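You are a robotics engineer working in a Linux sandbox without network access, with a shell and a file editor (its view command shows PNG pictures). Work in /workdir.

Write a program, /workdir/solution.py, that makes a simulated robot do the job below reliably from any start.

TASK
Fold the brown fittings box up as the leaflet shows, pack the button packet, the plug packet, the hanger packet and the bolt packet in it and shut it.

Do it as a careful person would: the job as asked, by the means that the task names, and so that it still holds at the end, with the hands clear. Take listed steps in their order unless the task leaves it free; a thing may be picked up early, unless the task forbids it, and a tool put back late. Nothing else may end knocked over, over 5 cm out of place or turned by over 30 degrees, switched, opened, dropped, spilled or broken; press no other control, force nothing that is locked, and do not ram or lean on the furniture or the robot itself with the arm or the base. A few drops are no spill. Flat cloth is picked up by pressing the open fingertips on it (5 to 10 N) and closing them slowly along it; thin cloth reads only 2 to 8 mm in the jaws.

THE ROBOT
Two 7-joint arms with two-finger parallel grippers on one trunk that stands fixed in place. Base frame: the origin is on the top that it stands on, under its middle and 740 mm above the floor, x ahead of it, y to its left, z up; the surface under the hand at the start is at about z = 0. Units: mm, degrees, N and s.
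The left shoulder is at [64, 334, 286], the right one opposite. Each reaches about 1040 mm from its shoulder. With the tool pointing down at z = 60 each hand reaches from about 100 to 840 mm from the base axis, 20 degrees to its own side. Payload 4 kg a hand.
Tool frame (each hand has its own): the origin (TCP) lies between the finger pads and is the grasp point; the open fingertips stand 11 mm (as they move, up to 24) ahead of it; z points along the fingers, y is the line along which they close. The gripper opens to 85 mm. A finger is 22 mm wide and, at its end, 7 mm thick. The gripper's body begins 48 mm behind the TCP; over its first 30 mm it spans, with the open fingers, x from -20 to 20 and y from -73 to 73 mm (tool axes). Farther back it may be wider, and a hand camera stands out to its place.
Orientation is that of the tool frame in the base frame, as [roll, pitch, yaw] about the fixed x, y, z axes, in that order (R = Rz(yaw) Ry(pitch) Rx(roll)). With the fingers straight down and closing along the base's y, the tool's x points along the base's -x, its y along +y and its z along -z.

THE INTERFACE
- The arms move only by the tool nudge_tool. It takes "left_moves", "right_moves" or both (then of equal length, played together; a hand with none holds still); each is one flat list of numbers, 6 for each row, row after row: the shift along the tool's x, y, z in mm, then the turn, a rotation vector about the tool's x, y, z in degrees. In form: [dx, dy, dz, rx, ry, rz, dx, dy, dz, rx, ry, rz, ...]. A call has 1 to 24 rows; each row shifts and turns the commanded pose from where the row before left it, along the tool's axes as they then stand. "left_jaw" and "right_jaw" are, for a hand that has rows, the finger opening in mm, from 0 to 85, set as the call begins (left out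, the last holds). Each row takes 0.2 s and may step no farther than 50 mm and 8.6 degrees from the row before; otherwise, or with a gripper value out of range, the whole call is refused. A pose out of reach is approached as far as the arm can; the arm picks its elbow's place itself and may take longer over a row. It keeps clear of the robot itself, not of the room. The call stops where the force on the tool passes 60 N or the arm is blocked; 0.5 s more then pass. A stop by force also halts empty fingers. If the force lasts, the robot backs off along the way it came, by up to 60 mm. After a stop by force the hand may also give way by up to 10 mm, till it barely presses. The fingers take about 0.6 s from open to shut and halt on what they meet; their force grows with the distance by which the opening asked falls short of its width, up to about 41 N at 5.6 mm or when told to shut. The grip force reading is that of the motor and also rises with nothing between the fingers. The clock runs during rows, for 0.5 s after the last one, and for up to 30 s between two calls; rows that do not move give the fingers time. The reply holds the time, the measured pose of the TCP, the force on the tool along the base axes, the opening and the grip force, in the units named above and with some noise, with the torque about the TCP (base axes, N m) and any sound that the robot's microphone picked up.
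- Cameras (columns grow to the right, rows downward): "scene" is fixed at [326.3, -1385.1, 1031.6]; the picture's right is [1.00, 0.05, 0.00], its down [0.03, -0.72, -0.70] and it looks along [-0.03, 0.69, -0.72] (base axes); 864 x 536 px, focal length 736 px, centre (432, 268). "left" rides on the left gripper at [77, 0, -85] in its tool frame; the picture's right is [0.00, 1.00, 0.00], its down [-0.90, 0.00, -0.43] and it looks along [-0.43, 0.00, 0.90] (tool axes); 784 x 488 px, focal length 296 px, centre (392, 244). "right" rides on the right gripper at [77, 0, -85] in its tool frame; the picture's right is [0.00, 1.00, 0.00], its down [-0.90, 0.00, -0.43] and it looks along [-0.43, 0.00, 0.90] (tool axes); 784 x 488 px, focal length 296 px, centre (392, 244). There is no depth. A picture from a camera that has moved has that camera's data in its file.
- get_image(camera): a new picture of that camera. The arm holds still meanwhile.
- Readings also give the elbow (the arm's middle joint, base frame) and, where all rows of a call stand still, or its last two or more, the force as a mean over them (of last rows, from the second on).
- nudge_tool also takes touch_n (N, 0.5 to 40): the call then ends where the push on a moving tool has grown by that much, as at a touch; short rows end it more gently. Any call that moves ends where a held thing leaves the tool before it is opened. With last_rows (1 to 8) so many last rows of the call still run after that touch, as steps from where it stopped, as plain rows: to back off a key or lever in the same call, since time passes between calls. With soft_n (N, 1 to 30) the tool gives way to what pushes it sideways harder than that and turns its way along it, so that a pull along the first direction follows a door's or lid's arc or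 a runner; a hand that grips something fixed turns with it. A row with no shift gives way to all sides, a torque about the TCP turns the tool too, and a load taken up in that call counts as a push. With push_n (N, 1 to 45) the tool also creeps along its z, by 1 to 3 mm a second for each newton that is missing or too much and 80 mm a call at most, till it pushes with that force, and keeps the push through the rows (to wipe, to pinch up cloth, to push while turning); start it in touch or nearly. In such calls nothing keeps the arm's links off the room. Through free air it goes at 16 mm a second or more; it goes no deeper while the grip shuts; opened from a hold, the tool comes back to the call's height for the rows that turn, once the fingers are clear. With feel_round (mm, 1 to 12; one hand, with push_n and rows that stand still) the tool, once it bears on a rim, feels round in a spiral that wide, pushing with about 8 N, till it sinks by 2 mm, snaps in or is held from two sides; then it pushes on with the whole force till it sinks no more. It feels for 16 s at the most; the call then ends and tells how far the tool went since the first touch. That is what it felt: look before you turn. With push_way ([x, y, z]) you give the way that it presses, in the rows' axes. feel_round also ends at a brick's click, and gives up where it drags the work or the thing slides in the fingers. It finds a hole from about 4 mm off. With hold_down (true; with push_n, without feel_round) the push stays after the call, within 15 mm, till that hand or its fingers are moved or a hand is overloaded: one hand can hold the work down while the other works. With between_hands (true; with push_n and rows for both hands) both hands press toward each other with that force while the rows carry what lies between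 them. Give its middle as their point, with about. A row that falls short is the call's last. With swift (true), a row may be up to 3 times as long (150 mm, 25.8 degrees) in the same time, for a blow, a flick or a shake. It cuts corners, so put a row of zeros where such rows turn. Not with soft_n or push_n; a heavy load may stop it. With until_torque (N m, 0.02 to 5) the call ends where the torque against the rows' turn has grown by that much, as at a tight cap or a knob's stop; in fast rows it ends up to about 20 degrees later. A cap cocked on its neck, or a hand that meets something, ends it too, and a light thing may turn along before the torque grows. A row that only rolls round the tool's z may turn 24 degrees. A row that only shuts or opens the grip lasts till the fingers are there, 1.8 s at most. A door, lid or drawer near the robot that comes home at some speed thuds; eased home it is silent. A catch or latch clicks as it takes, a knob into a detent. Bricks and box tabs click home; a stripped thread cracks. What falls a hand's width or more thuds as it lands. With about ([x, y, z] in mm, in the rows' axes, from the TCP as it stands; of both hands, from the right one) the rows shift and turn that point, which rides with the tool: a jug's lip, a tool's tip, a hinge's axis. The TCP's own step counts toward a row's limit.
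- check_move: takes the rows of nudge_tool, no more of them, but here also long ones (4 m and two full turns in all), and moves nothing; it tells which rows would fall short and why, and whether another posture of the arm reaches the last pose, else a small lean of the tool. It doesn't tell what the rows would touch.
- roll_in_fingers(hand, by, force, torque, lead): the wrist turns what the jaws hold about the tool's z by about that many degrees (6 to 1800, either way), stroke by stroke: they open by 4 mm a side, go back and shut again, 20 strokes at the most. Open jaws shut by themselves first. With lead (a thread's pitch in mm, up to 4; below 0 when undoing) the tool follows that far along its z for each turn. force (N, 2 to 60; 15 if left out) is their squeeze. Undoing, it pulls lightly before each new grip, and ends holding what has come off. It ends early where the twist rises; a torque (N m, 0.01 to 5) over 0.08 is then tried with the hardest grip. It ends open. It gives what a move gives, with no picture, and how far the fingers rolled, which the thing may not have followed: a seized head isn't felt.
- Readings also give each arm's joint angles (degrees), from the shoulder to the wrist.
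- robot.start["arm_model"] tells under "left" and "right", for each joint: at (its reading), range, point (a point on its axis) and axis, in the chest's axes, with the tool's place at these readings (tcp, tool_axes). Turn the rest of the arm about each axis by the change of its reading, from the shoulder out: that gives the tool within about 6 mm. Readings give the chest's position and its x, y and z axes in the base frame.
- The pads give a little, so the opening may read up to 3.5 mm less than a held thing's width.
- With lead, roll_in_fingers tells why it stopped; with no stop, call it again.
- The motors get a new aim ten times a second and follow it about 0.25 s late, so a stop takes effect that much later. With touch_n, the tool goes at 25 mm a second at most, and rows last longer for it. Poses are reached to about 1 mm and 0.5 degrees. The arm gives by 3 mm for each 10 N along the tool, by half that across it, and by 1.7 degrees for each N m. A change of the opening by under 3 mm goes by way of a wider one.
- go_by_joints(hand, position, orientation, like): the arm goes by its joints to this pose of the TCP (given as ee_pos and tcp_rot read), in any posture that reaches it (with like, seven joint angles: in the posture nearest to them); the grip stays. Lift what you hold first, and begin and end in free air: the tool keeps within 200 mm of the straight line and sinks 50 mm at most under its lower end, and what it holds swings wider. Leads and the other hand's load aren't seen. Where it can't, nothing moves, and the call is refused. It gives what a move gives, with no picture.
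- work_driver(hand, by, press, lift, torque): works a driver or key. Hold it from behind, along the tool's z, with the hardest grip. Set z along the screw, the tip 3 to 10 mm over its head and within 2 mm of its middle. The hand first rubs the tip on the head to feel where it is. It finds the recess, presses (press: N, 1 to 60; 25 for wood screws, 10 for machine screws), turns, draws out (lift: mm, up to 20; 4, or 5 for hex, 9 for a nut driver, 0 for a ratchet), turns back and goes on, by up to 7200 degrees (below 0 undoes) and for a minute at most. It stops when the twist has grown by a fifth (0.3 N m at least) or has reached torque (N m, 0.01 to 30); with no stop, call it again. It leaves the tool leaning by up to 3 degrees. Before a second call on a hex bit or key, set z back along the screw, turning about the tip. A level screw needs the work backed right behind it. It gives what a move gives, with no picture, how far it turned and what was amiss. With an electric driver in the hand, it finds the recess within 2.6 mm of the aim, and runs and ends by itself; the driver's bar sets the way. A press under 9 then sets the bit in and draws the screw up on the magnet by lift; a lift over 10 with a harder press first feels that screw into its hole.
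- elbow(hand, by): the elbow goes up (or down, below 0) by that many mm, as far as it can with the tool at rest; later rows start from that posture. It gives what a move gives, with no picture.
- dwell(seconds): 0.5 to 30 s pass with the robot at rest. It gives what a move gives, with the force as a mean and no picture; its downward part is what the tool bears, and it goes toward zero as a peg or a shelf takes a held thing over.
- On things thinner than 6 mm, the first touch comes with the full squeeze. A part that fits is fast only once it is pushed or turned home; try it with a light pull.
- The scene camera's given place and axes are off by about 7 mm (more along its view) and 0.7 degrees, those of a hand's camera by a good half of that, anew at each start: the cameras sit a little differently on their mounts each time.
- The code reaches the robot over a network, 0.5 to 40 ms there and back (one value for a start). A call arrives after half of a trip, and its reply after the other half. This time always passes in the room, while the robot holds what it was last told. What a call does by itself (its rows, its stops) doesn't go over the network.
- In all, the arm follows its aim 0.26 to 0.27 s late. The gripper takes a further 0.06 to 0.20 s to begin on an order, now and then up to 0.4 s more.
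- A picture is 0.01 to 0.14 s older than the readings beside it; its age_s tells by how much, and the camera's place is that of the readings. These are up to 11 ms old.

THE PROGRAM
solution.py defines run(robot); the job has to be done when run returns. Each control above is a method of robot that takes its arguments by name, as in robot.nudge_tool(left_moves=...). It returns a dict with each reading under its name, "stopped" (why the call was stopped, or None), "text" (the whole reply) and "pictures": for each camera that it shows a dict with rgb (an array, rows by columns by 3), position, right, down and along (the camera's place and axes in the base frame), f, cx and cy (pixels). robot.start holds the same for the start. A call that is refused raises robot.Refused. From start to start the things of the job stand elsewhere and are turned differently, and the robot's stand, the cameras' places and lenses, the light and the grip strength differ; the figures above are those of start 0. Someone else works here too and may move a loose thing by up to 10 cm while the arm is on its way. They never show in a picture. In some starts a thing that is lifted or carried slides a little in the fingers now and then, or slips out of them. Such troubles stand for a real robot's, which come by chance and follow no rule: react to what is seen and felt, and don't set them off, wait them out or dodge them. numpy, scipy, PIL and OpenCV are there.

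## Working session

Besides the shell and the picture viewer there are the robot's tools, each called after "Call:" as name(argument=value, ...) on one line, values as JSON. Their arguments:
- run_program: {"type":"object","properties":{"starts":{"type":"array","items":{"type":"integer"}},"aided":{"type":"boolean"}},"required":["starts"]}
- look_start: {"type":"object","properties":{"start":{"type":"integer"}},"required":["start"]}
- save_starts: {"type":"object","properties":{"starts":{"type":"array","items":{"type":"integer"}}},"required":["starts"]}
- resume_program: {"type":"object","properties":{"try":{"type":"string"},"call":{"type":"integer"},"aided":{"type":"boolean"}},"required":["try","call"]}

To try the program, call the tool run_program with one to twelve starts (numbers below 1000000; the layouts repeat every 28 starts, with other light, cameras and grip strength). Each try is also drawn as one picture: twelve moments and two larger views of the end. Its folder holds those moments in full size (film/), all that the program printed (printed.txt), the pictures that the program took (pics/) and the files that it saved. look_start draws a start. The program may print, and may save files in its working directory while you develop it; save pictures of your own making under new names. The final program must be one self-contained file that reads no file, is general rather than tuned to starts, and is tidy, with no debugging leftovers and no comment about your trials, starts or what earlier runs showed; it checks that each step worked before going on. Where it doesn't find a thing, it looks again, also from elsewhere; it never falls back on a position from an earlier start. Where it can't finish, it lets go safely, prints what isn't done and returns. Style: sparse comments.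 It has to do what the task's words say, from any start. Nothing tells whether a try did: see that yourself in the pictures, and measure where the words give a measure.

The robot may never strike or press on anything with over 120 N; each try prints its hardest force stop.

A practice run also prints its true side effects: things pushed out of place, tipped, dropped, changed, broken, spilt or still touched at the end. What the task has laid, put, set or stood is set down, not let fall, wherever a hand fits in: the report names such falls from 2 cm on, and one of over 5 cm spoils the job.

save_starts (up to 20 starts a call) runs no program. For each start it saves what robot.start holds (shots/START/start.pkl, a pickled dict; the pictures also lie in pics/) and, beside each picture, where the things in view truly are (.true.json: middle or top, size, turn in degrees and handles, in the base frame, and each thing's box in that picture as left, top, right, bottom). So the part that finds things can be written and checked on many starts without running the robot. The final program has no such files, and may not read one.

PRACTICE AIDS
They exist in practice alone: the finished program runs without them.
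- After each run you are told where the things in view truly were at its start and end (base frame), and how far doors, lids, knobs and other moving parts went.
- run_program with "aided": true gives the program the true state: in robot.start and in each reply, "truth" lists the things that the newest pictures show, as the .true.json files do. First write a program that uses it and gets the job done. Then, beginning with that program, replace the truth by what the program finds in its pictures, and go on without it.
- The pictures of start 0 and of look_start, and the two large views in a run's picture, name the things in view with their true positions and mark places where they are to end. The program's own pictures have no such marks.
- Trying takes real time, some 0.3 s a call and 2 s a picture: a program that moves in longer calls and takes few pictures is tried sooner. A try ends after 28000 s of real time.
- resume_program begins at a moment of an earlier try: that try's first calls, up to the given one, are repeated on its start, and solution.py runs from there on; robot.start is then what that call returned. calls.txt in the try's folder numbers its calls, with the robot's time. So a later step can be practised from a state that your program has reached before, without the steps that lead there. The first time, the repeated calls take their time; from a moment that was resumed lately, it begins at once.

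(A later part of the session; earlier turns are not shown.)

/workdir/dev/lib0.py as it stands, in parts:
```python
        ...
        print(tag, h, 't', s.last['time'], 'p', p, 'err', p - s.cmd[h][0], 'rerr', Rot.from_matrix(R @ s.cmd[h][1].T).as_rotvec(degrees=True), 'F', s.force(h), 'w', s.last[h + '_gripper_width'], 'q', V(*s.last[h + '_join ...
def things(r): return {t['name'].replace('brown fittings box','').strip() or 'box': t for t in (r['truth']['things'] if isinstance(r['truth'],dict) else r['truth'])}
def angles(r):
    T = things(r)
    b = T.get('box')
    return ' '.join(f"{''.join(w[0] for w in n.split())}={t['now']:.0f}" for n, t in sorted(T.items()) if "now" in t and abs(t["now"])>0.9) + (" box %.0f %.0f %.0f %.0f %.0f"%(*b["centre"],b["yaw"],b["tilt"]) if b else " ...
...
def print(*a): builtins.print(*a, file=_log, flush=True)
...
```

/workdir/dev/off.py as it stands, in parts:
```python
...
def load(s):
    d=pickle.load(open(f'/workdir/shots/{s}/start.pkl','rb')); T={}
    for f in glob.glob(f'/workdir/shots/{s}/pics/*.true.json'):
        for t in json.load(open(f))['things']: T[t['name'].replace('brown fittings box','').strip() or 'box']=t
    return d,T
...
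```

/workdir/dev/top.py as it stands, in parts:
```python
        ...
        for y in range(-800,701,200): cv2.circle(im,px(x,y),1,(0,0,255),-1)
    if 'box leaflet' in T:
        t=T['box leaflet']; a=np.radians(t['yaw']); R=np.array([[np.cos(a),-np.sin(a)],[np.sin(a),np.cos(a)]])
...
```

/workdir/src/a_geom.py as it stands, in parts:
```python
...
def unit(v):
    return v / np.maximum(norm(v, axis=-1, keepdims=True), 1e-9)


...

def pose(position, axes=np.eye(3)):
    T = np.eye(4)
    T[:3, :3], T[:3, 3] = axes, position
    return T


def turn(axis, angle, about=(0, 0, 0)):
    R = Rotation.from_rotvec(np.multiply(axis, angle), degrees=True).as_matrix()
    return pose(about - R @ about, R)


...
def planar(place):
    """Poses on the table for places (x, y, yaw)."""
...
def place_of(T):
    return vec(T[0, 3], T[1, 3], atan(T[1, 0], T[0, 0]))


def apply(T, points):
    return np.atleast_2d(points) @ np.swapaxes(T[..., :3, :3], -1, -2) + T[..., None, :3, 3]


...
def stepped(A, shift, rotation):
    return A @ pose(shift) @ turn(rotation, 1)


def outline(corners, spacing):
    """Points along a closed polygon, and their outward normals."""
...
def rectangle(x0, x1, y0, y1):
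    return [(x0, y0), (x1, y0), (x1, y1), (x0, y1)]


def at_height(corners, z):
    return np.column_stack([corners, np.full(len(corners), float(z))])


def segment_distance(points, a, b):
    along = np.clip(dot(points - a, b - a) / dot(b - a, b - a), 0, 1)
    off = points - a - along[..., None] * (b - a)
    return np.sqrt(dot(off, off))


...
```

View /workdir/pics/v.png

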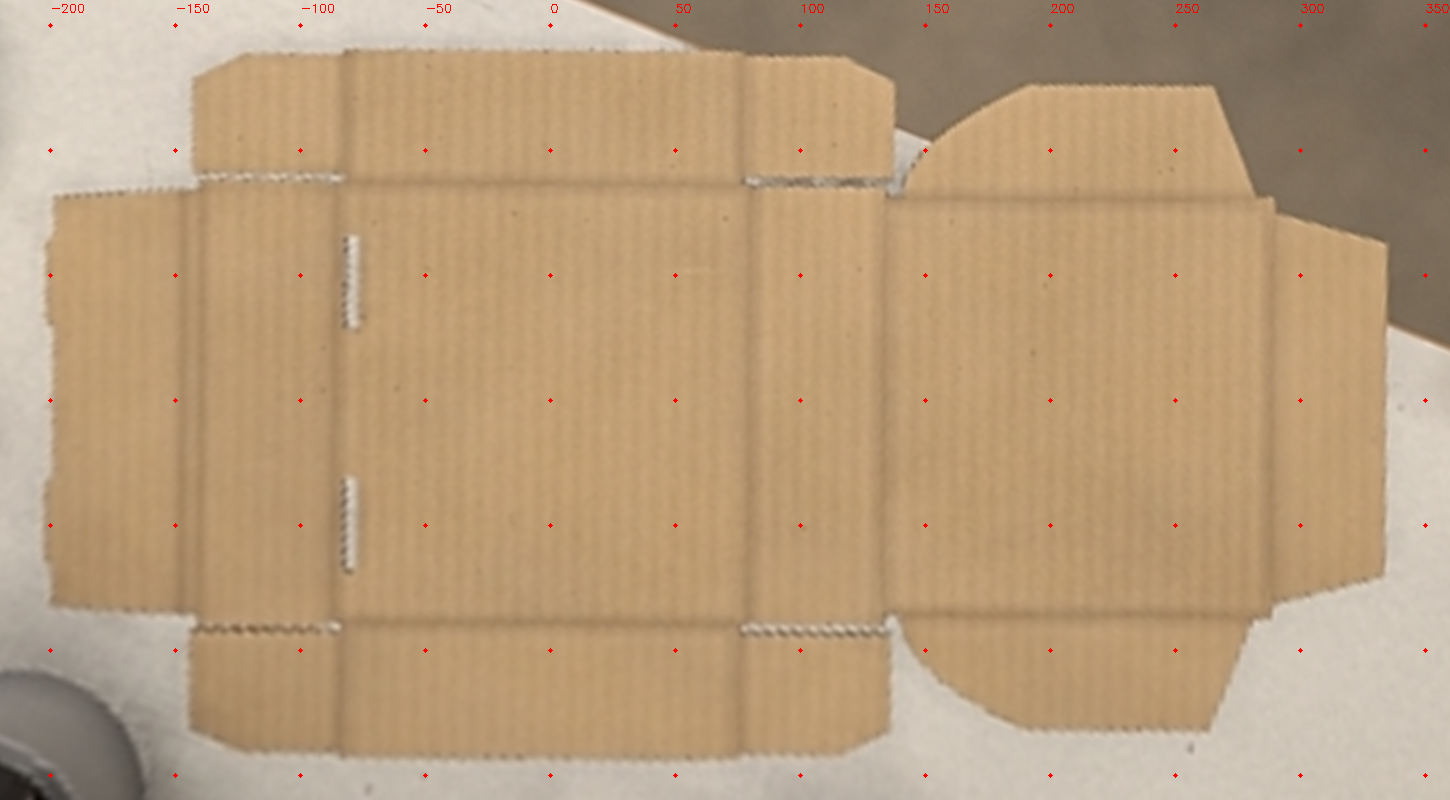

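```bash
cd /workdir && cat > src/b_box.py <<'EOF'
# ---------------------------------------------------------------- the things of the job

Panel = namedtuple("Panel", "parent hinge out corners")
Packet = namedtuple("Packet", "size hues")

CARD = 3.0
SIDE_X, END_Y, LID_X, LID_END, RIM = 86.5, 81.6, 81.7, 287.6, 56.0
TABLE_SIZE = (1300, 720)
PACKETS = {"button": Packet((66, 40, 20), (255, 325)), "plug": Packet((64, 42, 18), (41, 66)),
           "hanger": Packet((70, 40, 18), (95, 175)), "bolt": Packet((62, 36, 18), (195, 240))}
SIDES = [("side", sx) for sx in (1, -1)]
EARS = [("ear", sx, sy) for sy in (-1, 1) for sx in (1, -1)]
WINGS = [("wing", sx) for sx in (1, -1)]


def cut_blank():
    def whole(half):
        return half + [(-x, y) for x, y in half[::-1]]

    panels = {"base": Panel(None, (0, 0), Y, rectangle(-SIDE_X, SIDE_X, -END_Y, END_Y)),
              "front": Panel("base", (0, -END_Y), -Y, rectangle(-88, 88, -134.6, -END_Y)),
              "top": Panel("front", (0, -134.6), -Y, rectangle(-84.5, 84.5, -141.5, -134.6)),
              "inner": Panel("top", (0, -141.5), -Y, whole([(84.5, -141.5), (81, -193), (67, -193), (64, -196),
                                                            (32, -196), (29, -193)])),
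              "back": Panel("base", (0, END_Y), Y, rectangle(-88, 88, END_Y, 134.9)),
              "lid": Panel("back", (0, 134.9), Y, rectangle(-83, 83, 134.9, LID_END)),
              "flap": Panel("lid", (0, LID_END), Y, whole([(77, LID_END), (66, 333.5)]))}
    ear = vec((90, 78.2), (138, 78.2), (138, 118), (128.5, 137.5), (90, 137.5))
    wing = vec((LID_X, 141), (92, 145), (104, 153), (117, 169), (127, 190), (127, 264), (LID_X, 280))
    for sx in (1, -1):
        panels["side", sx] = Panel("base", (sx * SIDE_X, 0), sx * X, rectangle(sx * SIDE_X, sx * 139.8, -78.2, 78.2))
        panels["wing", sx] = Panel("lid", (sx * LID_X, 0), sx * X, wing * (sx, 1))
        for sy in (1, -1):
            panels["ear", sx, sy] = Panel(("side", sx), (0, sy * 78.2), sy * Y, ear * (sx, sy))
    return panels


PANELS = cut_blank()


def crease_ranges(done):
    """Least and greatest angle of each crease, once the steps in done are done."""
    ranges = {name: (0, 0) for name in PANELS}
    for names, span in ((SIDES, (66, 92)), (EARS, (62, 98)), (WINGS, (76, 100)), (["flap"], (54, 84))):
        ranges.update({name: span for name in names if name in done})
    if "front" in done:
        ranges["front"] = (10, 32)
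    if "inner" in done:
        ranges.update({name: (90, 90) for name in SIDES + EARS[:2] + ["front", "top", "inner"]})
    if "back" in done:
        ranges["back"] = (4, 24)
    if "lid" in done:
        ranges.update({name: (90, 90) for name in PANELS if name != "base"})
    return ranges


def panel_poses(angles):
    poses = {None: np.eye(4)}
    for name, panel in PANELS.items():
        poses[name] = poses[panel.parent] @ turn(np.cross(panel.out, Z), angles[name], vec(*panel.hinge, CARD / 2))
    return poses


class Shape:
    """The card at one stage of the job, in the box frame."""

    def __init__(self, done):
        ranges = crease_ranges(done)
        extremes = [panel_poses({name: span[i if name in EARS else j] for name, span in ranges.items()})
                    for i, j in product((0, 1), repeat=2)]
        self.faces, edges, normals, cloud = [], [], [], []
        for name, panel in PANELS.items():
            firm = all(np.allclose(extremes[0][name], poses[name]) for poses in extremes)
            points, outward = outline(panel.corners, 6)
            for poses in extremes[:1 if firm else 4]:
                self.faces += [apply(poses[name], at_height(panel.corners, z)) for z in (0, CARD)]
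                cloud.append(apply(poses[name], points + Z * CARD / 2))
            if firm:
                T = extremes[0][name]
                edges.append(np.stack([apply(T, points), apply(T, points + Z * CARD)], 1))
                normals.append(outward @ T[:3, :3].T)
                normals[-1] = np.stack([normals[-1], np.cross(T[:3, 2], normals[-1])], 1)
        self.edges, self.directions, cloud = np.vstack(edges), np.vstack(normals), np.vstack(cloud)
        self.standing = thinned(cloud[cloud[:, 2] > 6], 6)
        self.tree = cKDTree(np.vstack([self.standing, -Z * 1000]))
        self.shadow = thinned(cloud * (1, 1, 0), 22)


def thinned(points, cell):
    return points[np.unique(np.round(points / cell), axis=0, return_index=True)[1]]


@cache
def shape_after(done):
    return Shape(done)


@cache
def blank_outline():
    points, normals = (np.vstack(part) for part in zip(*(outline(p.corners, 8) for p in PANELS.values())))
    free = [all(cv2.pointPolygonTest(np.float32(p.corners), tuple(q[:2]), False) < 0 for p in PANELS.values())
            for q in points + normals * 8]
    return points[free], normals[free]


EOF
cat > src/c_vision.py <<'EOF'
# ---------------------------------------------------------------- seeing

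CAMERAS = HANDS + ("scene",)
# How dark the leaflet's print is, in cells of 21 mm.
LEAFLET_PRINT = """
@@PRINT@@
"""


def sample(image, pixels):
    flat = np.float32(pixels).reshape(-1, 2) - 0.5
    rows = np.resize(flat, (-(-len(flat) // 2048), 2048, 2))
    values = cv2.remap(image, rows, None, cv2.INTER_LINEAR, borderMode=cv2.BORDER_CONSTANT)
    return values.reshape((-1,) + image.shape[2:])[:len(flat)].reshape(pixels.shape[:-1] + image.shape[2:])


class Mounts:
    """Each camera's offset from its given place, learnt from looking at the card, and its white."""

    def __init__(self):
        self.offsets = np.zeros((3, 6))
        spread = np.repeat([4, 0.4, 4, 0.4, 10, 0.7], 3)
        self.certainty = np.diag(spread ** -2.0)
        self.white = {camera: np.ones(3) for camera in CAMERAS}


class View:
    def __init__(self, camera, picture, mounts):
        self.camera, self.mounts, self.rgb = camera, mounts, np.float32(picture["rgb"])
        axes = np.column_stack([picture[key] for key in ("right", "down", "along")])
        self.given = pose(picture["position"], Rotation.from_matrix(axes).as_matrix())
        self.focal, self.centre = picture["f"], vec(picture["cx"], picture["cy"])
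        bright = cv2.blur(self.rgb.max(2), (5, 5))
        black = cv2.morphologyEx(np.uint8(bright < 0.27 * np.percentile(bright, 90)), cv2.MORPH_OPEN, np.ones((9, 9)))
        self.lit = np.float32(cv2.erode(1 - black, np.ones((9, 9)), borderValue=0))

    def frame(self, change=0):
        offset = self.mounts.offsets[CAMERAS.index(self.camera)] + change
        return stepped(self.given, offset[:3], offset[3:])

    def project(self, points, change=0):
        frame = self.frame(change)
        local = (points - frame[:3, 3]) @ frame[:3, :3]
        return np.clip(self.centre + self.focal * local[..., :2] / np.maximum(local[..., 2:], 1), -2e4, 2e4)

    def scale(self, points):
        """Pixels per mm."""
        return self.focal / np.maximum((points - self.given[:3, 3]) @ self.given[:3, 2], 20)

    def on_plane(self, pixel, z):
        frame = self.frame()
        ray = frame[:3, :3] @ vec(*(pixel - self.centre), self.focal)
        return frame[:3, 3] + ray * (z - frame[2, 3]) / min(ray[2], -1)

    def hsv(self):
        return cv2.cvtColor(cv2.GaussianBlur(np.float32(self.rgb / self.mounts.white[self.camera]), (0, 0), 0.7),
                            cv2.COLOR_RGB2HSV)


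def brownness(rgb):
    return np.log((rgb[..., 0] + 6) / (rgb[..., 2] + 6))


def paleness(rgb):
    return 0.5 * np.log(rgb[..., 2] + 6) - brownness(rgb)


def match_outline(views, feature, points, normals, yaws, allowed=None):
    """The place where an outline on the table best agrees with the edges that all views show there."""
    cell = 7
    ground = np.stack(np.meshgrid(np.arange(-700, 1200, cell), np.arange(-1200, 1200, cell), 0.0, indexing="ij"), -1)
    ground = ground[:, :, 0]
    slope, weight = np.zeros((2,) + ground.shape[:2], np.float32), 0.7
    for view in views:
        pixels = view.project(ground)
        seen = cv2.erode(np.uint8(sample(view.lit, pixels) > 0.99), np.ones((3, 3)))
        gradient = np.array(np.gradient(sample(cv2.GaussianBlur(feature(view.rgb), (0, 0), 1.2), pixels)))
        slope += seen * gradient / np.maximum(norm(gradient, axis=0), 0.15)
        weight = weight + seen
    slope = [cv2.GaussianBlur(np.float32(part / weight), (0, 0), 0.9) for part in slope]
    mask = 1 if allowed is None else allowed(ground)
    half, best = int(norm(points, axis=1).max() / cell) + 2, (0, None)
    for yaw in yaws:
        index = tuple(np.round(apply(turn(Z, yaw), points)[:, :2] / cell).astype(int).T + half)
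        score = 0
        for part, inward in zip(slope, -apply(turn(Z, yaw), normals).T):
            kernel = np.zeros((2 * half + 1,) * 2, np.float32)
            np.add.at(kernel, index, inward / len(points))
            score = score + cv2.filter2D(part, -1, kernel, borderType=cv2.BORDER_CONSTANT) * mask
        peak = np.unravel_index(score.argmax(), score.shape)
        if score[peak] > best[0]:
            best = score[peak], vec(*ground[peak][:2], yaw)
    return best


def find_table(views):
    half = vec(*TABLE_SIZE) / 2
    points, normals = outline(rectangle(-half[0], half[0], -half[1], half[1]), 10)
    return match_outline(views, paleness, points, normals, np.arange(0, 180, 1.0),
                         lambda ground: norm(ground, axis=-1) < half[0])


def find_blank(views, room):
    return match_outline(views, brownness, *blank_outline(), np.arange(-180, 180, 2.0),
                         lambda ground: room.on_table(ground) > 0)


def find_leaflet(views, table):
    """Place of the leaflet, which stands along a long edge of the table and faces the other one."""
    dark = np.array([[int(digit) for digit in row] for row in LEAFLET_PRINT.split()], float)
    dark = (dark - dark.mean()).ravel()
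    across, up = (part.ravel() for part in np.meshgrid(np.linspace(-199.5, 199.5, 20), np.linspace(287, 14, 14)))
    board = np.column_stack([across, up * sin(30) - 96, up * cos(30)])

    def best_of(places, smooth):
        total = np.zeros(len(places))
        points = apply(planar(places), board)
        for view in views:
            eye = apply(inv(planar(places)), view.given[:3, 3])[:, 0] - board.mean(0)
            facing = np.flatnonzero(unit(eye) @ vec(0, -cos(30), sin(30)) > 0.25)
            if len(facing) == 0:
                continue
            blur = np.clip(smooth * np.median(view.focal / norm(eye[facing], axis=1)), 1, 14)
            shade = -np.log(view.rgb[..., 2] + 15)
            shade = cv2.GaussianBlur(shade, (0, 0), blur) - cv2.blur(shade, (int(blur * 60 / smooth),) * 2)
            pixels = view.project(points[facing])
            values = sample(np.clip(shade, -0.5, 0.5) * view.lit, pixels)
            total[facing] += np.maximum(values @ dark / norm(dark) / (norm(values, axis=1) + 0.3), 0) ** 2
        return total.max(), places[total.argmax()]

    found = []
    for flip in (0, 180):
        T = planar(table + (0, 0, flip))
        coarse = [best_of(np.array([place_of(T @ planar(place)) for place in
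                                    product(range(x, x + 240, 16), range(-20, 300, 16), range(-24, 25, 6))]), 11)
                  for x in range(-480, 480, 240)]
        place = max(coarse, key=lambda match: match[0])[1]
        around = np.array(list(product(range(-16, 17, 4), range(-16, 17, 4), range(-6, 7))))
        found.append(best_of(place + around, 7) + (place_of(T),))
    return max(found, key=lambda match: match[0])


def silhouette(view, shape, box):
    """Card edge points that the view shows against the background, with outward picture directions."""
    cover = np.zeros(view.rgb.shape[:2], np.uint8)
    for face in shape.faces:
        cv2.fillPoly(cover, [np.int32((view.project(apply(box, face)) - 0.5) * 8)], 1, shift=3)
    both = apply(box, shape.edges)
    pixels = view.project(both)
    out, along = (view.project(both[:, 0] + shape.directions[:, k] @ box[:3, :3].T) - pixels[:, 0] for k in (0, 1))
    normals = unit(along[:, ::-1] * (1, -1))
    normals *= np.sign(dot(normals, out))[:, None]
    outer = (np.arange(len(both)), dot(pixels, normals[:, None]).argmax(1))
    points, pixels = both[outer], pixels[outer]
    reach = np.maximum(9 * view.scale(points), 5)[:, None] * vec(0, 0.5, 1) + 2
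    beyond = pixels[:, None] + normals[:, None] * reach[..., None]
    keep = (sample(cover, beyond).max(1) == 0) & (sample(view.lit, pixels) > 0.99)
    return points[keep], normals[keep]


def measure_edges(view, points, normals, search):
    """Pixels where brown card ends, up to search mm from the given points, and which of them were found."""
    pixels, reach = view.project(points), np.clip(search * view.scale(points), 2.5, 40)
    steps = np.arange(-int(reach.max()) - 7, int(reach.max()) + 8)
    lines = pixels[:, None] + normals[:, None] * steps[:, None]
    sideways = normals[:, None, ::-1] * (1, -1)
    rgb = sum(sample(view.rgb, lines + sideways * k) for k in (-2, -1, 0, 1, 2)) / 5
    brown = brownness(rgb)
    fall = -ndimage.gaussian_filter1d(brown, 1.3, order=1)
    usable = (ndimage.minimum_filter1d(sample(view.lit, lines), 7) > 0.99) & (np.abs(steps) <= reach[:, None])
    usable &= fall >= ndimage.maximum_filter1d(fall, 3)
    usable &= np.roll(rgb[..., 2], -4, 1) > 0.9 * np.roll(rgb[..., 2], 4, 1)
    usable &= np.roll(brown, 3, 1) - np.roll(brown, -4, 1) > 0.22
    score = usable * fall * (1 - 0.4 * np.abs(steps) / reach[:, None])
    rows, peak = np.arange(len(points)), np.clip(score.argmax(1), 1, len(steps) - 2)
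    before, at, after = (fall[rows, peak + k] for k in (-1, 0, 1))
    offset = steps[peak] + np.clip(0.5 * (after - before) / np.maximum(2 * at - before - after, 1e-6), -1, 1)
    return pixels + normals * (offset[:, None] + 0.2), score.max(1) > 0.03


Fit = namedtuple("Fit", "place doubt share offsets certainty")


def fit_card(views, shape, place, searches):
    """Fits the box's place and the cameras' mounts to the card's edges. Doubt is in mm."""
    mounts, place = views[0].mounts, vec(*place)
    known = mounts.offsets.copy()
    prior = np.diag([1e-3] * 3 + [0] * 18)
    prior[3:, 3:] = mounts.certainty
    for search in searches:
        rows, errors, widths, expected = [np.zeros((0, 21))], [np.zeros(0)], [np.zeros(0)], 0
        for view in views:
            points, normals = silhouette(view, shape, planar(place))
            if len(points) == 0:
                continue
            pixels, found = measure_edges(view, points, normals, search)
            expected += len(points)
            points, normals, here = points[found], normals[found], view.project(points[found])
            row, first = np.zeros((len(points), 21)), 3 + 6 * CAMERAS.index(view.camera)
            for k, step in enumerate(np.eye(3) * 0.1):
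                moved = apply(planar(place + step) @ inv(planar(place)), points)
                row[:, k] = dot(view.project(moved) - here, normals) / 0.1
            for k, step in enumerate(np.eye(6) * 0.1):
                row[:, first + k] = dot(view.project(points, step) - here, normals) / 0.1
            noise = np.hypot(1.0, 1.5 * view.scale(points))
            rows.append(row / noise[:, None])
            errors.append(dot(pixels[found] - here, normals) / noise)
            widths.append(np.maximum(search * view.scale(points), 2.5) / noise)
        rows, errors, widths = (np.concatenate(part) for part in (rows, errors, widths))
        pull, change = prior @ np.r_[0, 0, 0, (known - mounts.offsets).ravel()], np.zeros(21)
        for narrow in (1, 0.6, 0.4, 0.3, 0.2, 0.2):
            weights = (1 + ((errors - rows @ change) / np.maximum(narrow * widths, 1)) ** 2) ** -2
            normal = rows.T @ (rows * weights[:, None]) + prior
            change = np.linalg.solve(normal, rows.T @ (errors * weights) + pull)
        place += change[:3]
        mounts.offsets = mounts.offsets + change[3:].reshape(3, 6)
    spread = inv(normal)
    doubt = np.sqrt(spread[0, 0] + spread[1, 1] + 10 * spread[2, 2])
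    offsets, mounts.offsets = mounts.offsets, known
    return Fit(place, doubt, weights.sum() / max(expected, 1), offsets, inv(spread[3:, 3:]))


Sighting = namedtuple("Sighting", "error place size")


def block(size, floor):
    return np.array(list(product((-0.5, 0.5), (-0.5, 0.5), (0, 1)))) * size + Z * floor


def find_packet(view, name, room, floor=0):
    """Best fit of the packet, lying or on an edge, to a patch of its colour. The error is in mm."""
    (length, width, height), (low, high) = PACKETS[name]
    hue, saturation, value = np.moveaxis(view.hsv(), 2, 0)
    strong = 0.55 if low < 60 else 0.3
    tinted = (hue > low) & (hue < high) & (saturation * value > 14)
    weak = cv2.morphologyEx(np.uint8(tinted & (saturation > 0.65 * strong)), cv2.MORPH_CLOSE, np.ones((5, 5)))
    labels = ndimage.label(weak, np.ones((3, 3)))[0]
    counts = np.bincount(labels[tinted & (saturation > strong)], minlength=1)
    patches = [np.argwhere(labels == k)[:, ::-1] + 0.5 for k in np.argsort(-counts)[:6] if k and counts[k] > 12]
    spots = [view.on_plane(patch.mean(0), floor + height * 0.8) for patch in patches]
    ways = np.column_stack([cos(np.arange(0, 360, 15)), sin(np.arange(0, 360, 15))])
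    best = Sighting(np.inf, None, None)
    for spot in spots:
        if room.on_table(spot) < -15:
            continue
        patch = np.vstack([other for other, near in zip(patches, spots) if norm(near - spot) < 45])
        extent, scale = (patch @ ways.T).max(0) + 0.4, view.scale(spot)
        slide = ways @ (view.project(spot + vec(X, Y)) - view.project(spot)).T
        for size, handicap in (((length, width, height), 0), ((length, height, width), 1.0)):
            places = np.column_stack([np.tile(spot[:2], (120, 1)), np.arange(0, 180, 1.5)])
            for _ in range(3):
                misfit = extent - (view.project(apply(planar(places), block(size, floor))) @ ways.T).max(1)
                places[:, :2] += misfit @ np.linalg.pinv(slide).T
            errors = (np.sqrt((misfit ** 2).mean(1)) + 0.5) / scale + handicap
            if errors.min() < best.error:
                best = Sighting(errors.min(), places[errors.argmin()], size)
    return best


def table_white(views, room):
    """The table's colour in these views of one camera, scaled to a mean of one."""
    spots = apply(planar(room.table), at_height(list(product(range(-620, 621, 20), range(-330, 331, 20))), 0))
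    rgb = np.vstack([sample(view.rgb * view.lit[..., None], view.project(spots)) for view in views])
    rgb = rgb[rgb.min(1) > 40]
    if len(rgb) < 30:
        return np.ones(3)
    rgb = rgb[rgb[:, 2] >= np.percentile(rgb[:, 2], 45)]
    return np.median(rgb / rgb.mean(1, keepdims=True), 0)


class Room:
    """The fixed things: the table (its y toward the wall), the wall, the leaflet and the robot's trunk."""

    def __init__(self, table, leaflet):
        self.table, self.leaflet = table, leaflet

    @staticmethod
    def local(place, points):
        x, y = points[..., 0] - place[0], points[..., 1] - place[1]
        return x * cos(place[2]) + y * sin(place[2]), y * cos(place[2]) - x * sin(place[2])

    def on_table(self, points):
        x, y = self.local(self.table, points)
        return np.minimum(TABLE_SIZE[0] / 2 - np.abs(x), TABLE_SIZE[1] / 2 - np.abs(y))

    def furniture_gap(self, points):
        x, y = self.local(self.leaflet, points)
        z = points[..., 2]
        side = np.abs(x) - 210
        profile = np.maximum(np.maximum(y - 96, z - 265), z * sin(30) - (y + 96) * cos(30))
        leaflet = np.where((side > 0) & (profile > 0), np.hypot(side, profile), np.maximum(side, profile))
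        return np.minimum(leaflet - 12, TABLE_SIZE[1] / 2 - 10 - self.local(self.table, points)[1])

    @staticmethod
    def trunk_gap(points, parts=TRUNK):
        return np.min([segment_distance(points, a, b) - radius for a, b, radius in parts], 0)


EOF
cat > dev/off2.py <<'EOF'
import glob,json,pickle,time,sys
for _f in sorted(glob.glob('/workdir/src/[a-y]_*.py')): exec(compile(open(_f).read(),_f,'exec'))
np.set_printoptions(precision=1,suppress=True,linewidth=200)
def load(s):
    d=pickle.load(open(f'/workdir/shots/{s}/start.pkl','rb')); T={}
    for f in glob.glob(f'/workdir/shots/{s}/pics/*.true.json'):
        for t in json.load(open(f))['things']: T[t['name'].replace('brown fittings box','').strip() or 'box']=t
    return d,T
def tp(t): return vec(*t['centre'][:2],t['yaw'])
def loadview(path,m):
    p=json.load(open(path[:-4]+'.json')); p['rgb']=cv2.imread(path)[:,:,::-1].copy(); return View(path[:-4].split('_')[-1],p,m)
def survey(s):
    m=Mounts(); return [loadview(f,m) for f in sorted(glob.glob(f'/workdir/runs/05[13]_start{s}/pics/*.png'))[3:-1]]
S12=[0,1,2,3,9,10,12,16,20,22,23,27]
EOF
cat > dev/x.py <<'EOF'
exec(open('dev/off2.py').read())
acc=[]; prof=[]
for s in S12:
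    d,T=load(s); W=survey(s); t0=time.time(); sc,tb=find_table(W); t1=time.time(); room=Room(tb,None); sb,b=find_blank(W,room); t2=time.time()
    f=fit_card(W,shape_after(frozenset()),b,(25,12,6,3)); m=W[0].mounts; m.offsets=f.offsets
    print(s,'%.2f'%sc,tb,'%.2f'%sb,b-tp(T['box']),f.place-tp(T['box']),'%.2f %.2f'%(f.doubt,f.share),f.offsets[0],'%.0f %.0f %.1f'%(t1-t0,t2-t1,time.time()-t2))
    pickle.dump((tb,f.place,f.offsets),open(f'dev/cal{s}.pkl','wb'))
EOF
python3 dev/x.py
```

```text
0 0.30 [ 336. -227.  135.] 0.42 [0. 0. 1.] [-1.   0.   0.5] 0.28 0.59 [-1.3  3.2  4.  -0.   0.1  0.2] 2 1 0.2
1 0.31 [ 343. -227.  135.] 0.43 [-2. -2. -1.] [-1.4 -0.4 -0. ] 0.25 0.82 [ 4.  -1.8  5.3 -0.2 -0.1  0.2] 2 2 0.1
2 0.23 [  14. -199.   90.] 0.37 [-5. -5.  0.] [-1.5 -1.5 -0.6] 0.49 0.65 [ 1.   1.4  1.3  0.  -0.   0.1] 2 1 0.1
3 0.26 [  14. -206.   90.] 0.43 [ 0. -2. -1.] [ 0.8 -0.6 -0.1] 0.62 0.86 [ 0.5 -0.1 -0.   0.1  0.1  0.1] 2 1 0.1
9 0.31 [231. 256.  90.] 0.39 [-6.  7. -1.] [-1.6  1.3  0. ] 0.56 0.77 [ 0.5 -2.9 -3.8  0.3  0.1 -0.4] 2 1 0.1
10 0.24 [  21. -199.   90.] 0.44 [-4. -2.  0.] [-1.   0.8 -0.1] 0.39 0.70 [-4.2 -0.2 -4.8 -0.3  0.2 -0.7] 2 1 0.1
12 0.26 [ 343. -234.  135.] 0.37 [-1.  1.  0.] [-2.  -0.4  0.4] 0.27 0.73 [ 1.9  2.3  3.  -0.3 -0.1  0.7] 2 1 0.1
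16 0.31 [ 343. -234.  135.] 0.43 [-2.  0.  0.] [-0.6 -0.9  0.6] 0.24 0.72 [0.1 1.1 7.  0.2 0.1 0.2] 2 1 0.1
20 0.28 [210. -80. 134.] 0.42 [2. 0. 1.] [0.2 0.8 0.4] 0.29 0.78 [-3.2  1.2 -6.6 -0.1 -0.1  0. ] 2 1 0.1
22 0.35 [ -35. -255.   90.] 0.40 [-3. -5. -1.] [-1.  -2.2 -0.5] 0.78 0.80 [-1.7  1.8  2.8 -0.   0.1  0.2] 2 1 0.1
23 0.18 [287. 193.  90.] 0.37 [ 3.  5. -1.] [ 1.4  1.9 -0.5] 0.46 0.75 [ 4.8 -1.5 -7.9 -0.2 -0.2 -0.3] 2 1 0.1
27 0.32 [119. 193.  90.] 0.45 [-3. -5.  0.] [-0.3 -0.7 -0.3] 0.26 0.85 [ 2.1 -1.1 -1.  -0.1  0.2  0.4] 2 1 0.1
```

```bash
cd /workdir && cat > dev/x.py <<'EOF'
exec(open('dev/off2.py').read())
acc=[]; ims=[]; res={}
sh=shape_after(frozenset()); prof=[]
for s in S12:
    d,T=load(s); W=survey(s); tb,b,W[0].mounts.offsets=pickle.load(open(f'dev/cal{s}.pkl','rb'))
    if 'box leaflet' in T:
        a,u=np.meshgrid(np.linspace(-209,209,200),np.linspace(297,4,140)); P=np.stack([a,u*.5-96,u*cos(30)],-1); P=apply(planar(tp(T['box leaflet'])),P)
        for v in W:
            if unit(v.given[:3,3]-P.mean((0,1)))@planar(tp(T['box leaflet']))[:3,:3]@vec(0,-cos(30),.5)<.5: continue
            px=v.project(P); g=-np.log(sample(v.rgb,px)[...,2]+15); g[sample(v.lit,px)<.99]=np.nan
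            if np.isnan(g).mean()<.4: acc.append(g-np.nanpercentile(g,30))
    for v in W[1:]:
        p,n=silhouette(v,sh,planar(b))
        if not len(p): continue
        px,ok=measure_edges(v,p,n,4)
        for q,e,nn in zip(p[ok],px[ok],n[ok]):
            l=apply(inv(planar(b)),q)[0]; w=v.on_plane(e,q[2])-q; res.setdefault((int(abs(l[0])//12*12),int(l[1]//20*20)),[]).append(norm(w)*np.sign((e-v.project(q))@nn))
    G=np.stack(np.meshgrid(np.arange(-740,741,2.),np.arange(-440,441,2.),0.),-1)[:,:,0]; G=apply(planar(tb),G); A=[]
    for v in W:
        px=v.project(G); g=sample(v.rgb,px); g[sample(v.lit,px)<.99]=np.nan; A.append(g)
    im=np.uint8(np.nan_to_num(np.nanmedian(A,0))); cv2.rectangle(im,(45,40),(695,400),(255,0,0)); 
    if s in(0,2,9,20,23,27): ims.append(cv2.resize(im,None,fx=.7,fy=.7,interpolation=cv2.INTER_AREA))
cv2.imwrite('pics/v.png',np.vstack([np.hstack(ims[:3]),np.hstack(ims[3:])])[:,:,::-1])
g=np.nanmedian(acc,0).reshape(14,10,20,10).mean((1,3)); g=np.clip(np.round((g-g.min())/(g.max()-g.min())*11),0,9).astype(int)
txt='\n'.join(' '.join(''.join(map(str,r)) for r in g[i:i+5]) for i in (0,5,10)); print(txt)
s=open('src/c_vision.py').read().replace('@@PRINT@@',txt); open('src/c_vision.py','w').write(s)
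print(' '.join('%d,%d:%.1f'%(*k,np.median(v)) for k,v in sorted(res.items(),key=lambda kv:kv[0][::-1]) if len(v)>10))
EOF
python3 dev/x.py 2>&1 | grep -v -i warn
```

```text
  im=np.uint8(np.nan_to_num(np.nanmedian(A,0))); cv2.rectangle(im,(45,40),(695,400),(255,0,0));
34445333454354311111 11113211123111221111 12211245112431133441 39973265532464275321 12464111211112111111
21111311112111221221 14211342011135100540 25532354311354014840 11332113322574025620 21111111111132111100
13741115963000476300 39996179999200699400 25752169995000699400 11211111431111355301
0,-200:-0.1 12,-200:-0.1 24,-200:-0.3 36,-200:-0.2 48,-200:-0.2 60,-200:-0.5 72,-200:-0.2 72,-180:-0.3 72,-160:-0.5 84,-160:-0.8 84,-140:0.6 96,-140:0.8 108,-140:0.9 120,-140:0.0 132,-140:-0.1 132,-120:-0.2 132,-100:-0.1 132,-80:-0.2 132,-60:-0.1 132,-40:-0.1 132,-20:-0.1 132,0:-0.1 132,20:-0.1 132,40:-0.2 132,60:-0.3 132,80:-0.2 132,100:-0.2 72,120:0.0 96,120:0.6 108,120:0.6 120,120:-0.3 132,120:-0.2 96,140:0.1 108,160:-0.7 120,160:-0.6 120,180:-0.2 120,200:0.1 120,220:0.1 120,240:0.1 72,260:2.2 84,260:1.3 96,260:0.8 108,260:0.3 120,260:-0.2 72,280:0.3 60,300:-0.2 72,300:0.1 0,320:-0.6 12,320:-0.5 24,320:-0.5 36,320:-0.6 48,320:-0.6 60,320:-0.8
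```

View /workdir/pics/v.png

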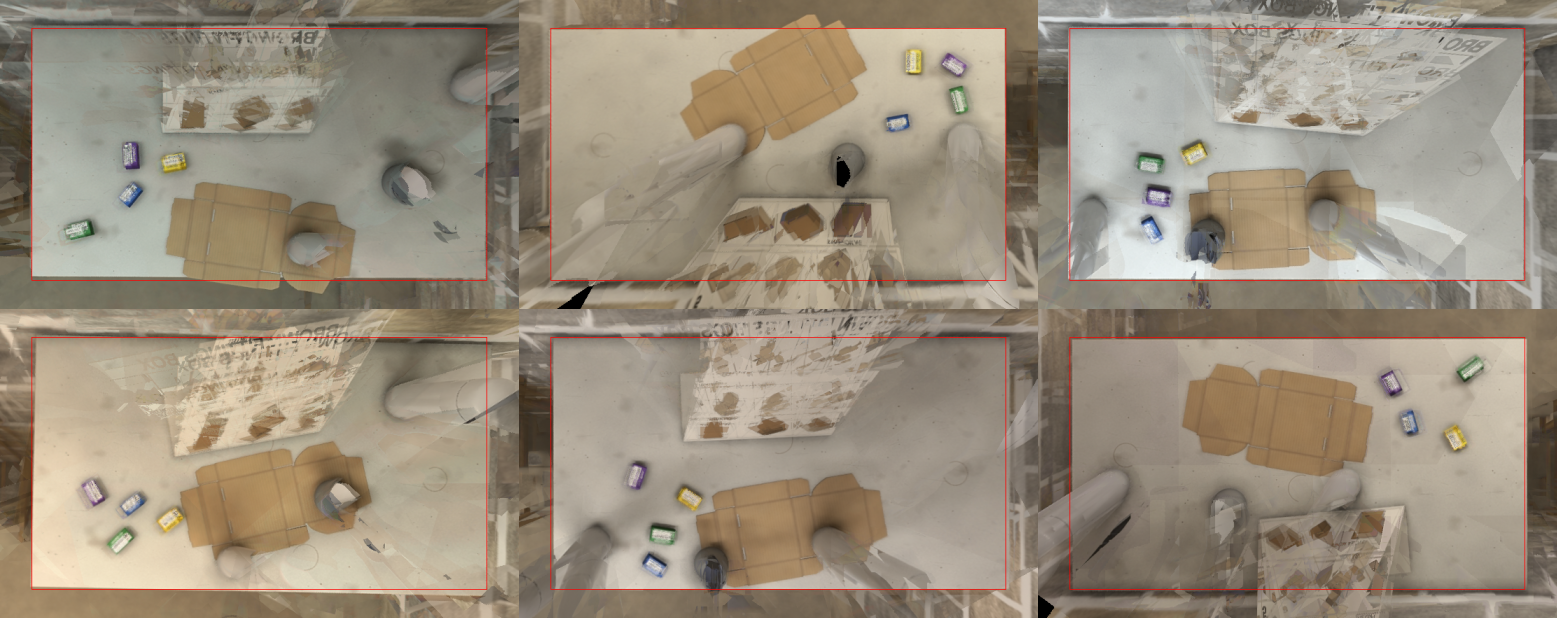

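```bash
cd /workdir && sed -i 's/(128.5, 137.5), (90, 137.5)/(128.2, 138.4), (90, 138.4)/; s/(LID_X, 280))/(LID_X, 282))/; s/(66, 333.5)/(66, 333.1)/; s/(117, 169)/(116.5, 169.5)/' src/b_box.py && cat > dev/x.py <<'EOF'
exec(open('dev/off2.py').read())
for s in S12:
    d,T=load(s); W=survey(s); m=W[0].mounts; tb,b,m.offsets=pickle.load(open(f'dev/cal{s}.pkl','rb')); t0=time.time()
    tb=find_table(W)[1]
    sc,lf,tb=find_leaflet(W,tb); room=Room(tb,lf); t1=time.time()
    for c in CAMERAS: m.white[c]=table_white([v for v in W if v.camera==c],room)
    o=[]
    for n in PACKETS:
        k=min((find_packet(v,n,room) for v in W),key=lambda k:k.error)
        e=k.place-tp(T[n+' packet']) if n+' packet' in T else k.place; o.append('%.1f(%.0f %.0f %.0f)'%(k.error,e[0],e[1],(e[2]+90)%180-90))
    print(s,'%.2f'%sc,lf-tp(T['box leaflet']) if 'box leaflet' in T else lf,place_of(inv(planar(tb))@planar(lf)),*o,'%.0fs %.0fs'%(t1-t0,time.time()-t1))
    pickle.dump((tb,lf),open(f'dev/room{s}.pkl','wb'))
EOF
python3 dev/x.py 2>&1
```

```text
0 2.50 [ 1.6 -4.9 -0. ] [ 66.8 147.5   0. ] 1.6(2 1 1) 1.7(-0 1 2) 1.8(2 1 1) 1.5(1 2 0) 5s 0s
1 3.30 [ 0.5 -2.8 -0. ] [-90.3 108.    4. ] 2.6(-1 2 4) 1.5(-0 2 2) 1.6(0 0 0) 1.3(-0 1 -0) 4s 0s
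2 0.83 [-206.  -95.   90.] [104. 220.   0.] 1.5(-1 -2 0) 1.7(0 -0 -1) 1.6(-1 -2 0) 1.5(-2 -1 -0) 5s 0s
3 0.70 [-194. -182.   96.] [ 24. 208.   6.] 1.4(-0 1 -0) 1.4(-1 -1 0) 1.5(-0 0 0) 1.3(-1 0 1) 5s 0s
9 3.59 [-2. -1. -0.] [ 12. 168.   5.] 2.2(-1 1 -1) 1.8(-0 -0 0) 1.8(-0 1 -2) 1.8(-1 0 -0) 5s 0s
10 0.92 [-182. -183.   88.] [ 16. 196.  -2.] 1.7(176 292 -69) 2.6(-3 1 -0) 2.6(-2 2 2) 2.4(-3 1 2) 4s 0s
12 2.65 [-2.4 -4.3 -1. ] [ 50.8 126.8  -3. ] 2.4(-0 -0 -0) 2.2(-0 0 -1) 3.1(1 2 -3) 1.6(-1 1 -0) 5s 0s
16 3.16 [-1.  -2.6 -0. ] [  7.5 126.8   9. ] 2.3(2 0 -2) 2.0(1 -0 1) 2.2(0 1 -1) 1.5(-0 -0 2) 5s 0s
20 3.68 [ 1.6 -1.9 -0. ] [ 69.7 156.  -11. ] 1.8(1 3 2) 1.3(2 2 0) 1.7(2 1 0) 1.4(2 3 0) 5s 0s
22 0.82 [-191. -311.   87.] [-56. 156.  -3.] 2.2(0 -1 0) 2.6(-2 -0 -4) 3.7(-1 -1 3) 1.3(-1 -1 -1) 5s 0s
23 4.17 [ 0. -1. -1.] [ 76. 172.  -3.] 1.6(1 1 2) 1.8(1 1 2) 1.8(1 2 0) 1.3(1 1 0) 6s 0s
27 1.01 [-117.  300.   85.] [100. 236.  -5.] 1.5(-1 -1 1) 1.7(-0 0 -1) 1.4(-0 -0 0) 1.3(-1 -1 -0) 5s 0s
```

```bash
cd /workdir
cat runs/0[2-5]*/log.txt | grep -E '^STOP|NOTE' | sed -E 's/[0-9]+(\.[0-9]+)?/N/g' | sort | uniq -c | sort -rn | cut -c1-260 | head -12; grep -h '^STOP' runs/0[34]*/log.txt | grep -v asked | head -3; for r in 027 028 029 041 042 043; do echo == $r; sed -n '/^def run/,$p' runs/${r}*/solution.py | cut -c1-230; done
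```

```text
     19 STOP stopped in row N (left hand): the force on the tool changed by as much as was asked; the commanded pose now lies on the row's line, as far along as the tool got
     15   NOTE stops so far : N, the hardest at N N
     11 STOP stopped in row N (right hand): the force on the tool changed by as much as was asked; the commanded pose now lies on the row's line, as far along as the tool got
     11 STOP stopped in row N (left hand): the held thing left the tool; the commanded pose is now the measured one
      3   NOTE left hand out of reach, approached as far as the arm can : row N (row N: the arm would meet the other arm; short by N mm and N degrees)
      2   NOTE left hand out of reach, approached as far as the arm can : row N (row N: joint N at its end (N is at the shoulder); short by N mm and N degrees)
      1 STOP stopped in row N (left hand): the force on the tool passed its limit at N N (the readings are from after the stop); the commanded pose is now the measured one
      1   NOTE right hand out of reach, approached as far as the arm can : row N (row N: the arm would meet the other arm; short by N mm and N degrees)
      1   NOTE heard : click, click
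STOP stopped in row 5 (left hand): the held thing left the tool; the commanded pose is now the measured one
STOP stopped in row 4 (left hand): the held thing left the tool; the commanded pose is now the measured one
STOP stopped in row 4 (left hand): the held thing left the tool; the commanded pose is now the measured one
== 027
def run(robot):
    t=T(robot); g=t.g; B=t.B; h='left'
    Q=t.F((-.1,-.5,-1),(0,1,0)); t.jump('right',(20,10,130),Q); t.hold('right',20,10,Q,n=40)
    p=Pad(t,h,(-86.5,-20,0),(-1,0,0)); p.fold(53.3,136,38,dwell=6)
    p.mv(p.O(22,60,a=0),p.O(22,20,a=0)); p.mv(p.O(2,18,3,0),jaw=0,hold=3); t.rep(h,'pinch'); print(g.last['left_gripper_width'])
    t.up('right',100); t.jump('right',(0,300,130),t.F((.3,0,-1),(0,1,0)))
    P,R=g.cmd[h]; Q=rot((0,0,1),-10); c=V(300,-40,0)
    g.go(h,c+Q@(P-B.c)+Z*2,Q@R,step=20); p.mv(g.cmd[h],jaw=40,hold=2); g.go(h,g.cmd[h][0]+Z*90)
    g.look('scene'); t.B=B=truebox(g.seen)
    Q=t.F((.35,-.4,-1),(0,1,0)); t.mv(h,(0,-200,120)); t.jump('right',(-20,10,130),Q); t.hold('right',-20,10,Q,n=40)
    p=Pad(t,h,(86.5,-20,0),(1,0,0)); p.fold(53.3,136,38,dwell=6)
    ear(t,h,1,-1); ear(t,h,-1,-1)
    t.mv(h,(0,-200,120))
    g.look('scene'); g.look(h)
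== 028
def run(robot):
    t=T(robot); g=t.g; B=t.B; h='left'
    ear(t,h,1,-1,lean=13,dirn=-25)
    front(t,h); front2(t,h)
== 029
def run(robot):
    t=T(robot); g=t.g; B=t.B; h='left'
    ear(t,h,-1,-1,end=140,dwell=6); ear(t,h,1,-1,lean=13,dirn=-25,end=140,dwell=6)
    front(t,h,pre=90); front2(t,h)
== 041
def run(robot):
    t=T(robot); g=t.g; B=t.B; h='left'
    t.up('right',30); t.hold('right',0,-52,g.cmd['right'][1],40,top=30)
    edgelift(t,h,-1,c=11)
    pinch_side(t,'right',-1,40)
    g.look('scene'); t.B=truebox(g.seen)
    topover(t,h)
    g.look('scene')
    front3(t,h)
== 042
def run(robot):
    t=T(robot); g=t.g; B=t.B; h='left'
    t.B=Box((300,-35),180)
    p=Pad(t,h,(0,0,0),(0,-1,0)); mv=p.mv; yo=-83.7
    O=lambda y,z,w=50,a=8:p.O(-y,z,w,a)
    t.rep(h,'0')
    for w,z,a in ((37,24,0),(33,8,0),(25,7,-2),(17,7,-3),(12,7,-3),(8,7,-3),(0,7,-3),(10,7,-3)):
        mv(O(yo,z,max(w,10),a),jaw=w,step=4,turn=3,hold=3) and mv(O(yo,z,max(w,10),a),step=4,turn=3,hold=1); t.rep(h,(w,z,a))
    mv(O(yo-8,7,25,0),jaw=25,hold=4); t.rep(h,'open'); mv(O(yo-8,100,25,0)); t.rep(h,'up')
    g.look('scene'); g.look(h)
== 043
def run(robot):
    t=T(robot); g=t.g; B=t.B; h='left'; r='right'
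    p=Pad(t,h,(0,0,0),(0,-1,0)); mv=p.mv
    O=lambda y,z,w=50,a=8:p.O(-y,z,w,a)
    g.play({h:[g.cmd[h]]},{h:0}); mv(O(-76,70,0,0))
    for z in (55,52,49,46):
        mv(O(-76,z,0,0),step=3,hold=1); t.rep(h,z)
    print(g.last['text'][-300:])
    mv(O(-78,80,0,0)); t.rep(h,'up'); g.play({h:[g.cmd[h]]},{h:30}); mv(O(-78,25,0,0)); g.play({h:[g.cmd[h]]},{h:0}); t.rep(h,'pinch')
    g.play({r:[g.cmd[r]]},{r:30}); t.up(r,120); g.play({r:[g.cmd[r]]},{r:0})
    carry(t,h,(0,-120,0))
    ear(t,r,-1,1,end=145,dwell=6,k=0,lean=13,dirn=0); ear(t,r,1,1,end=145,dwell=6,k=0,lean=13,dirn=-25)
    t.up(r,130)
    carry(t,h,(0,-100,0)); g.play({h:[g.cmd[h]]},{h:30}); t.up(h,130)
    g.look(h); g.look(r)
```

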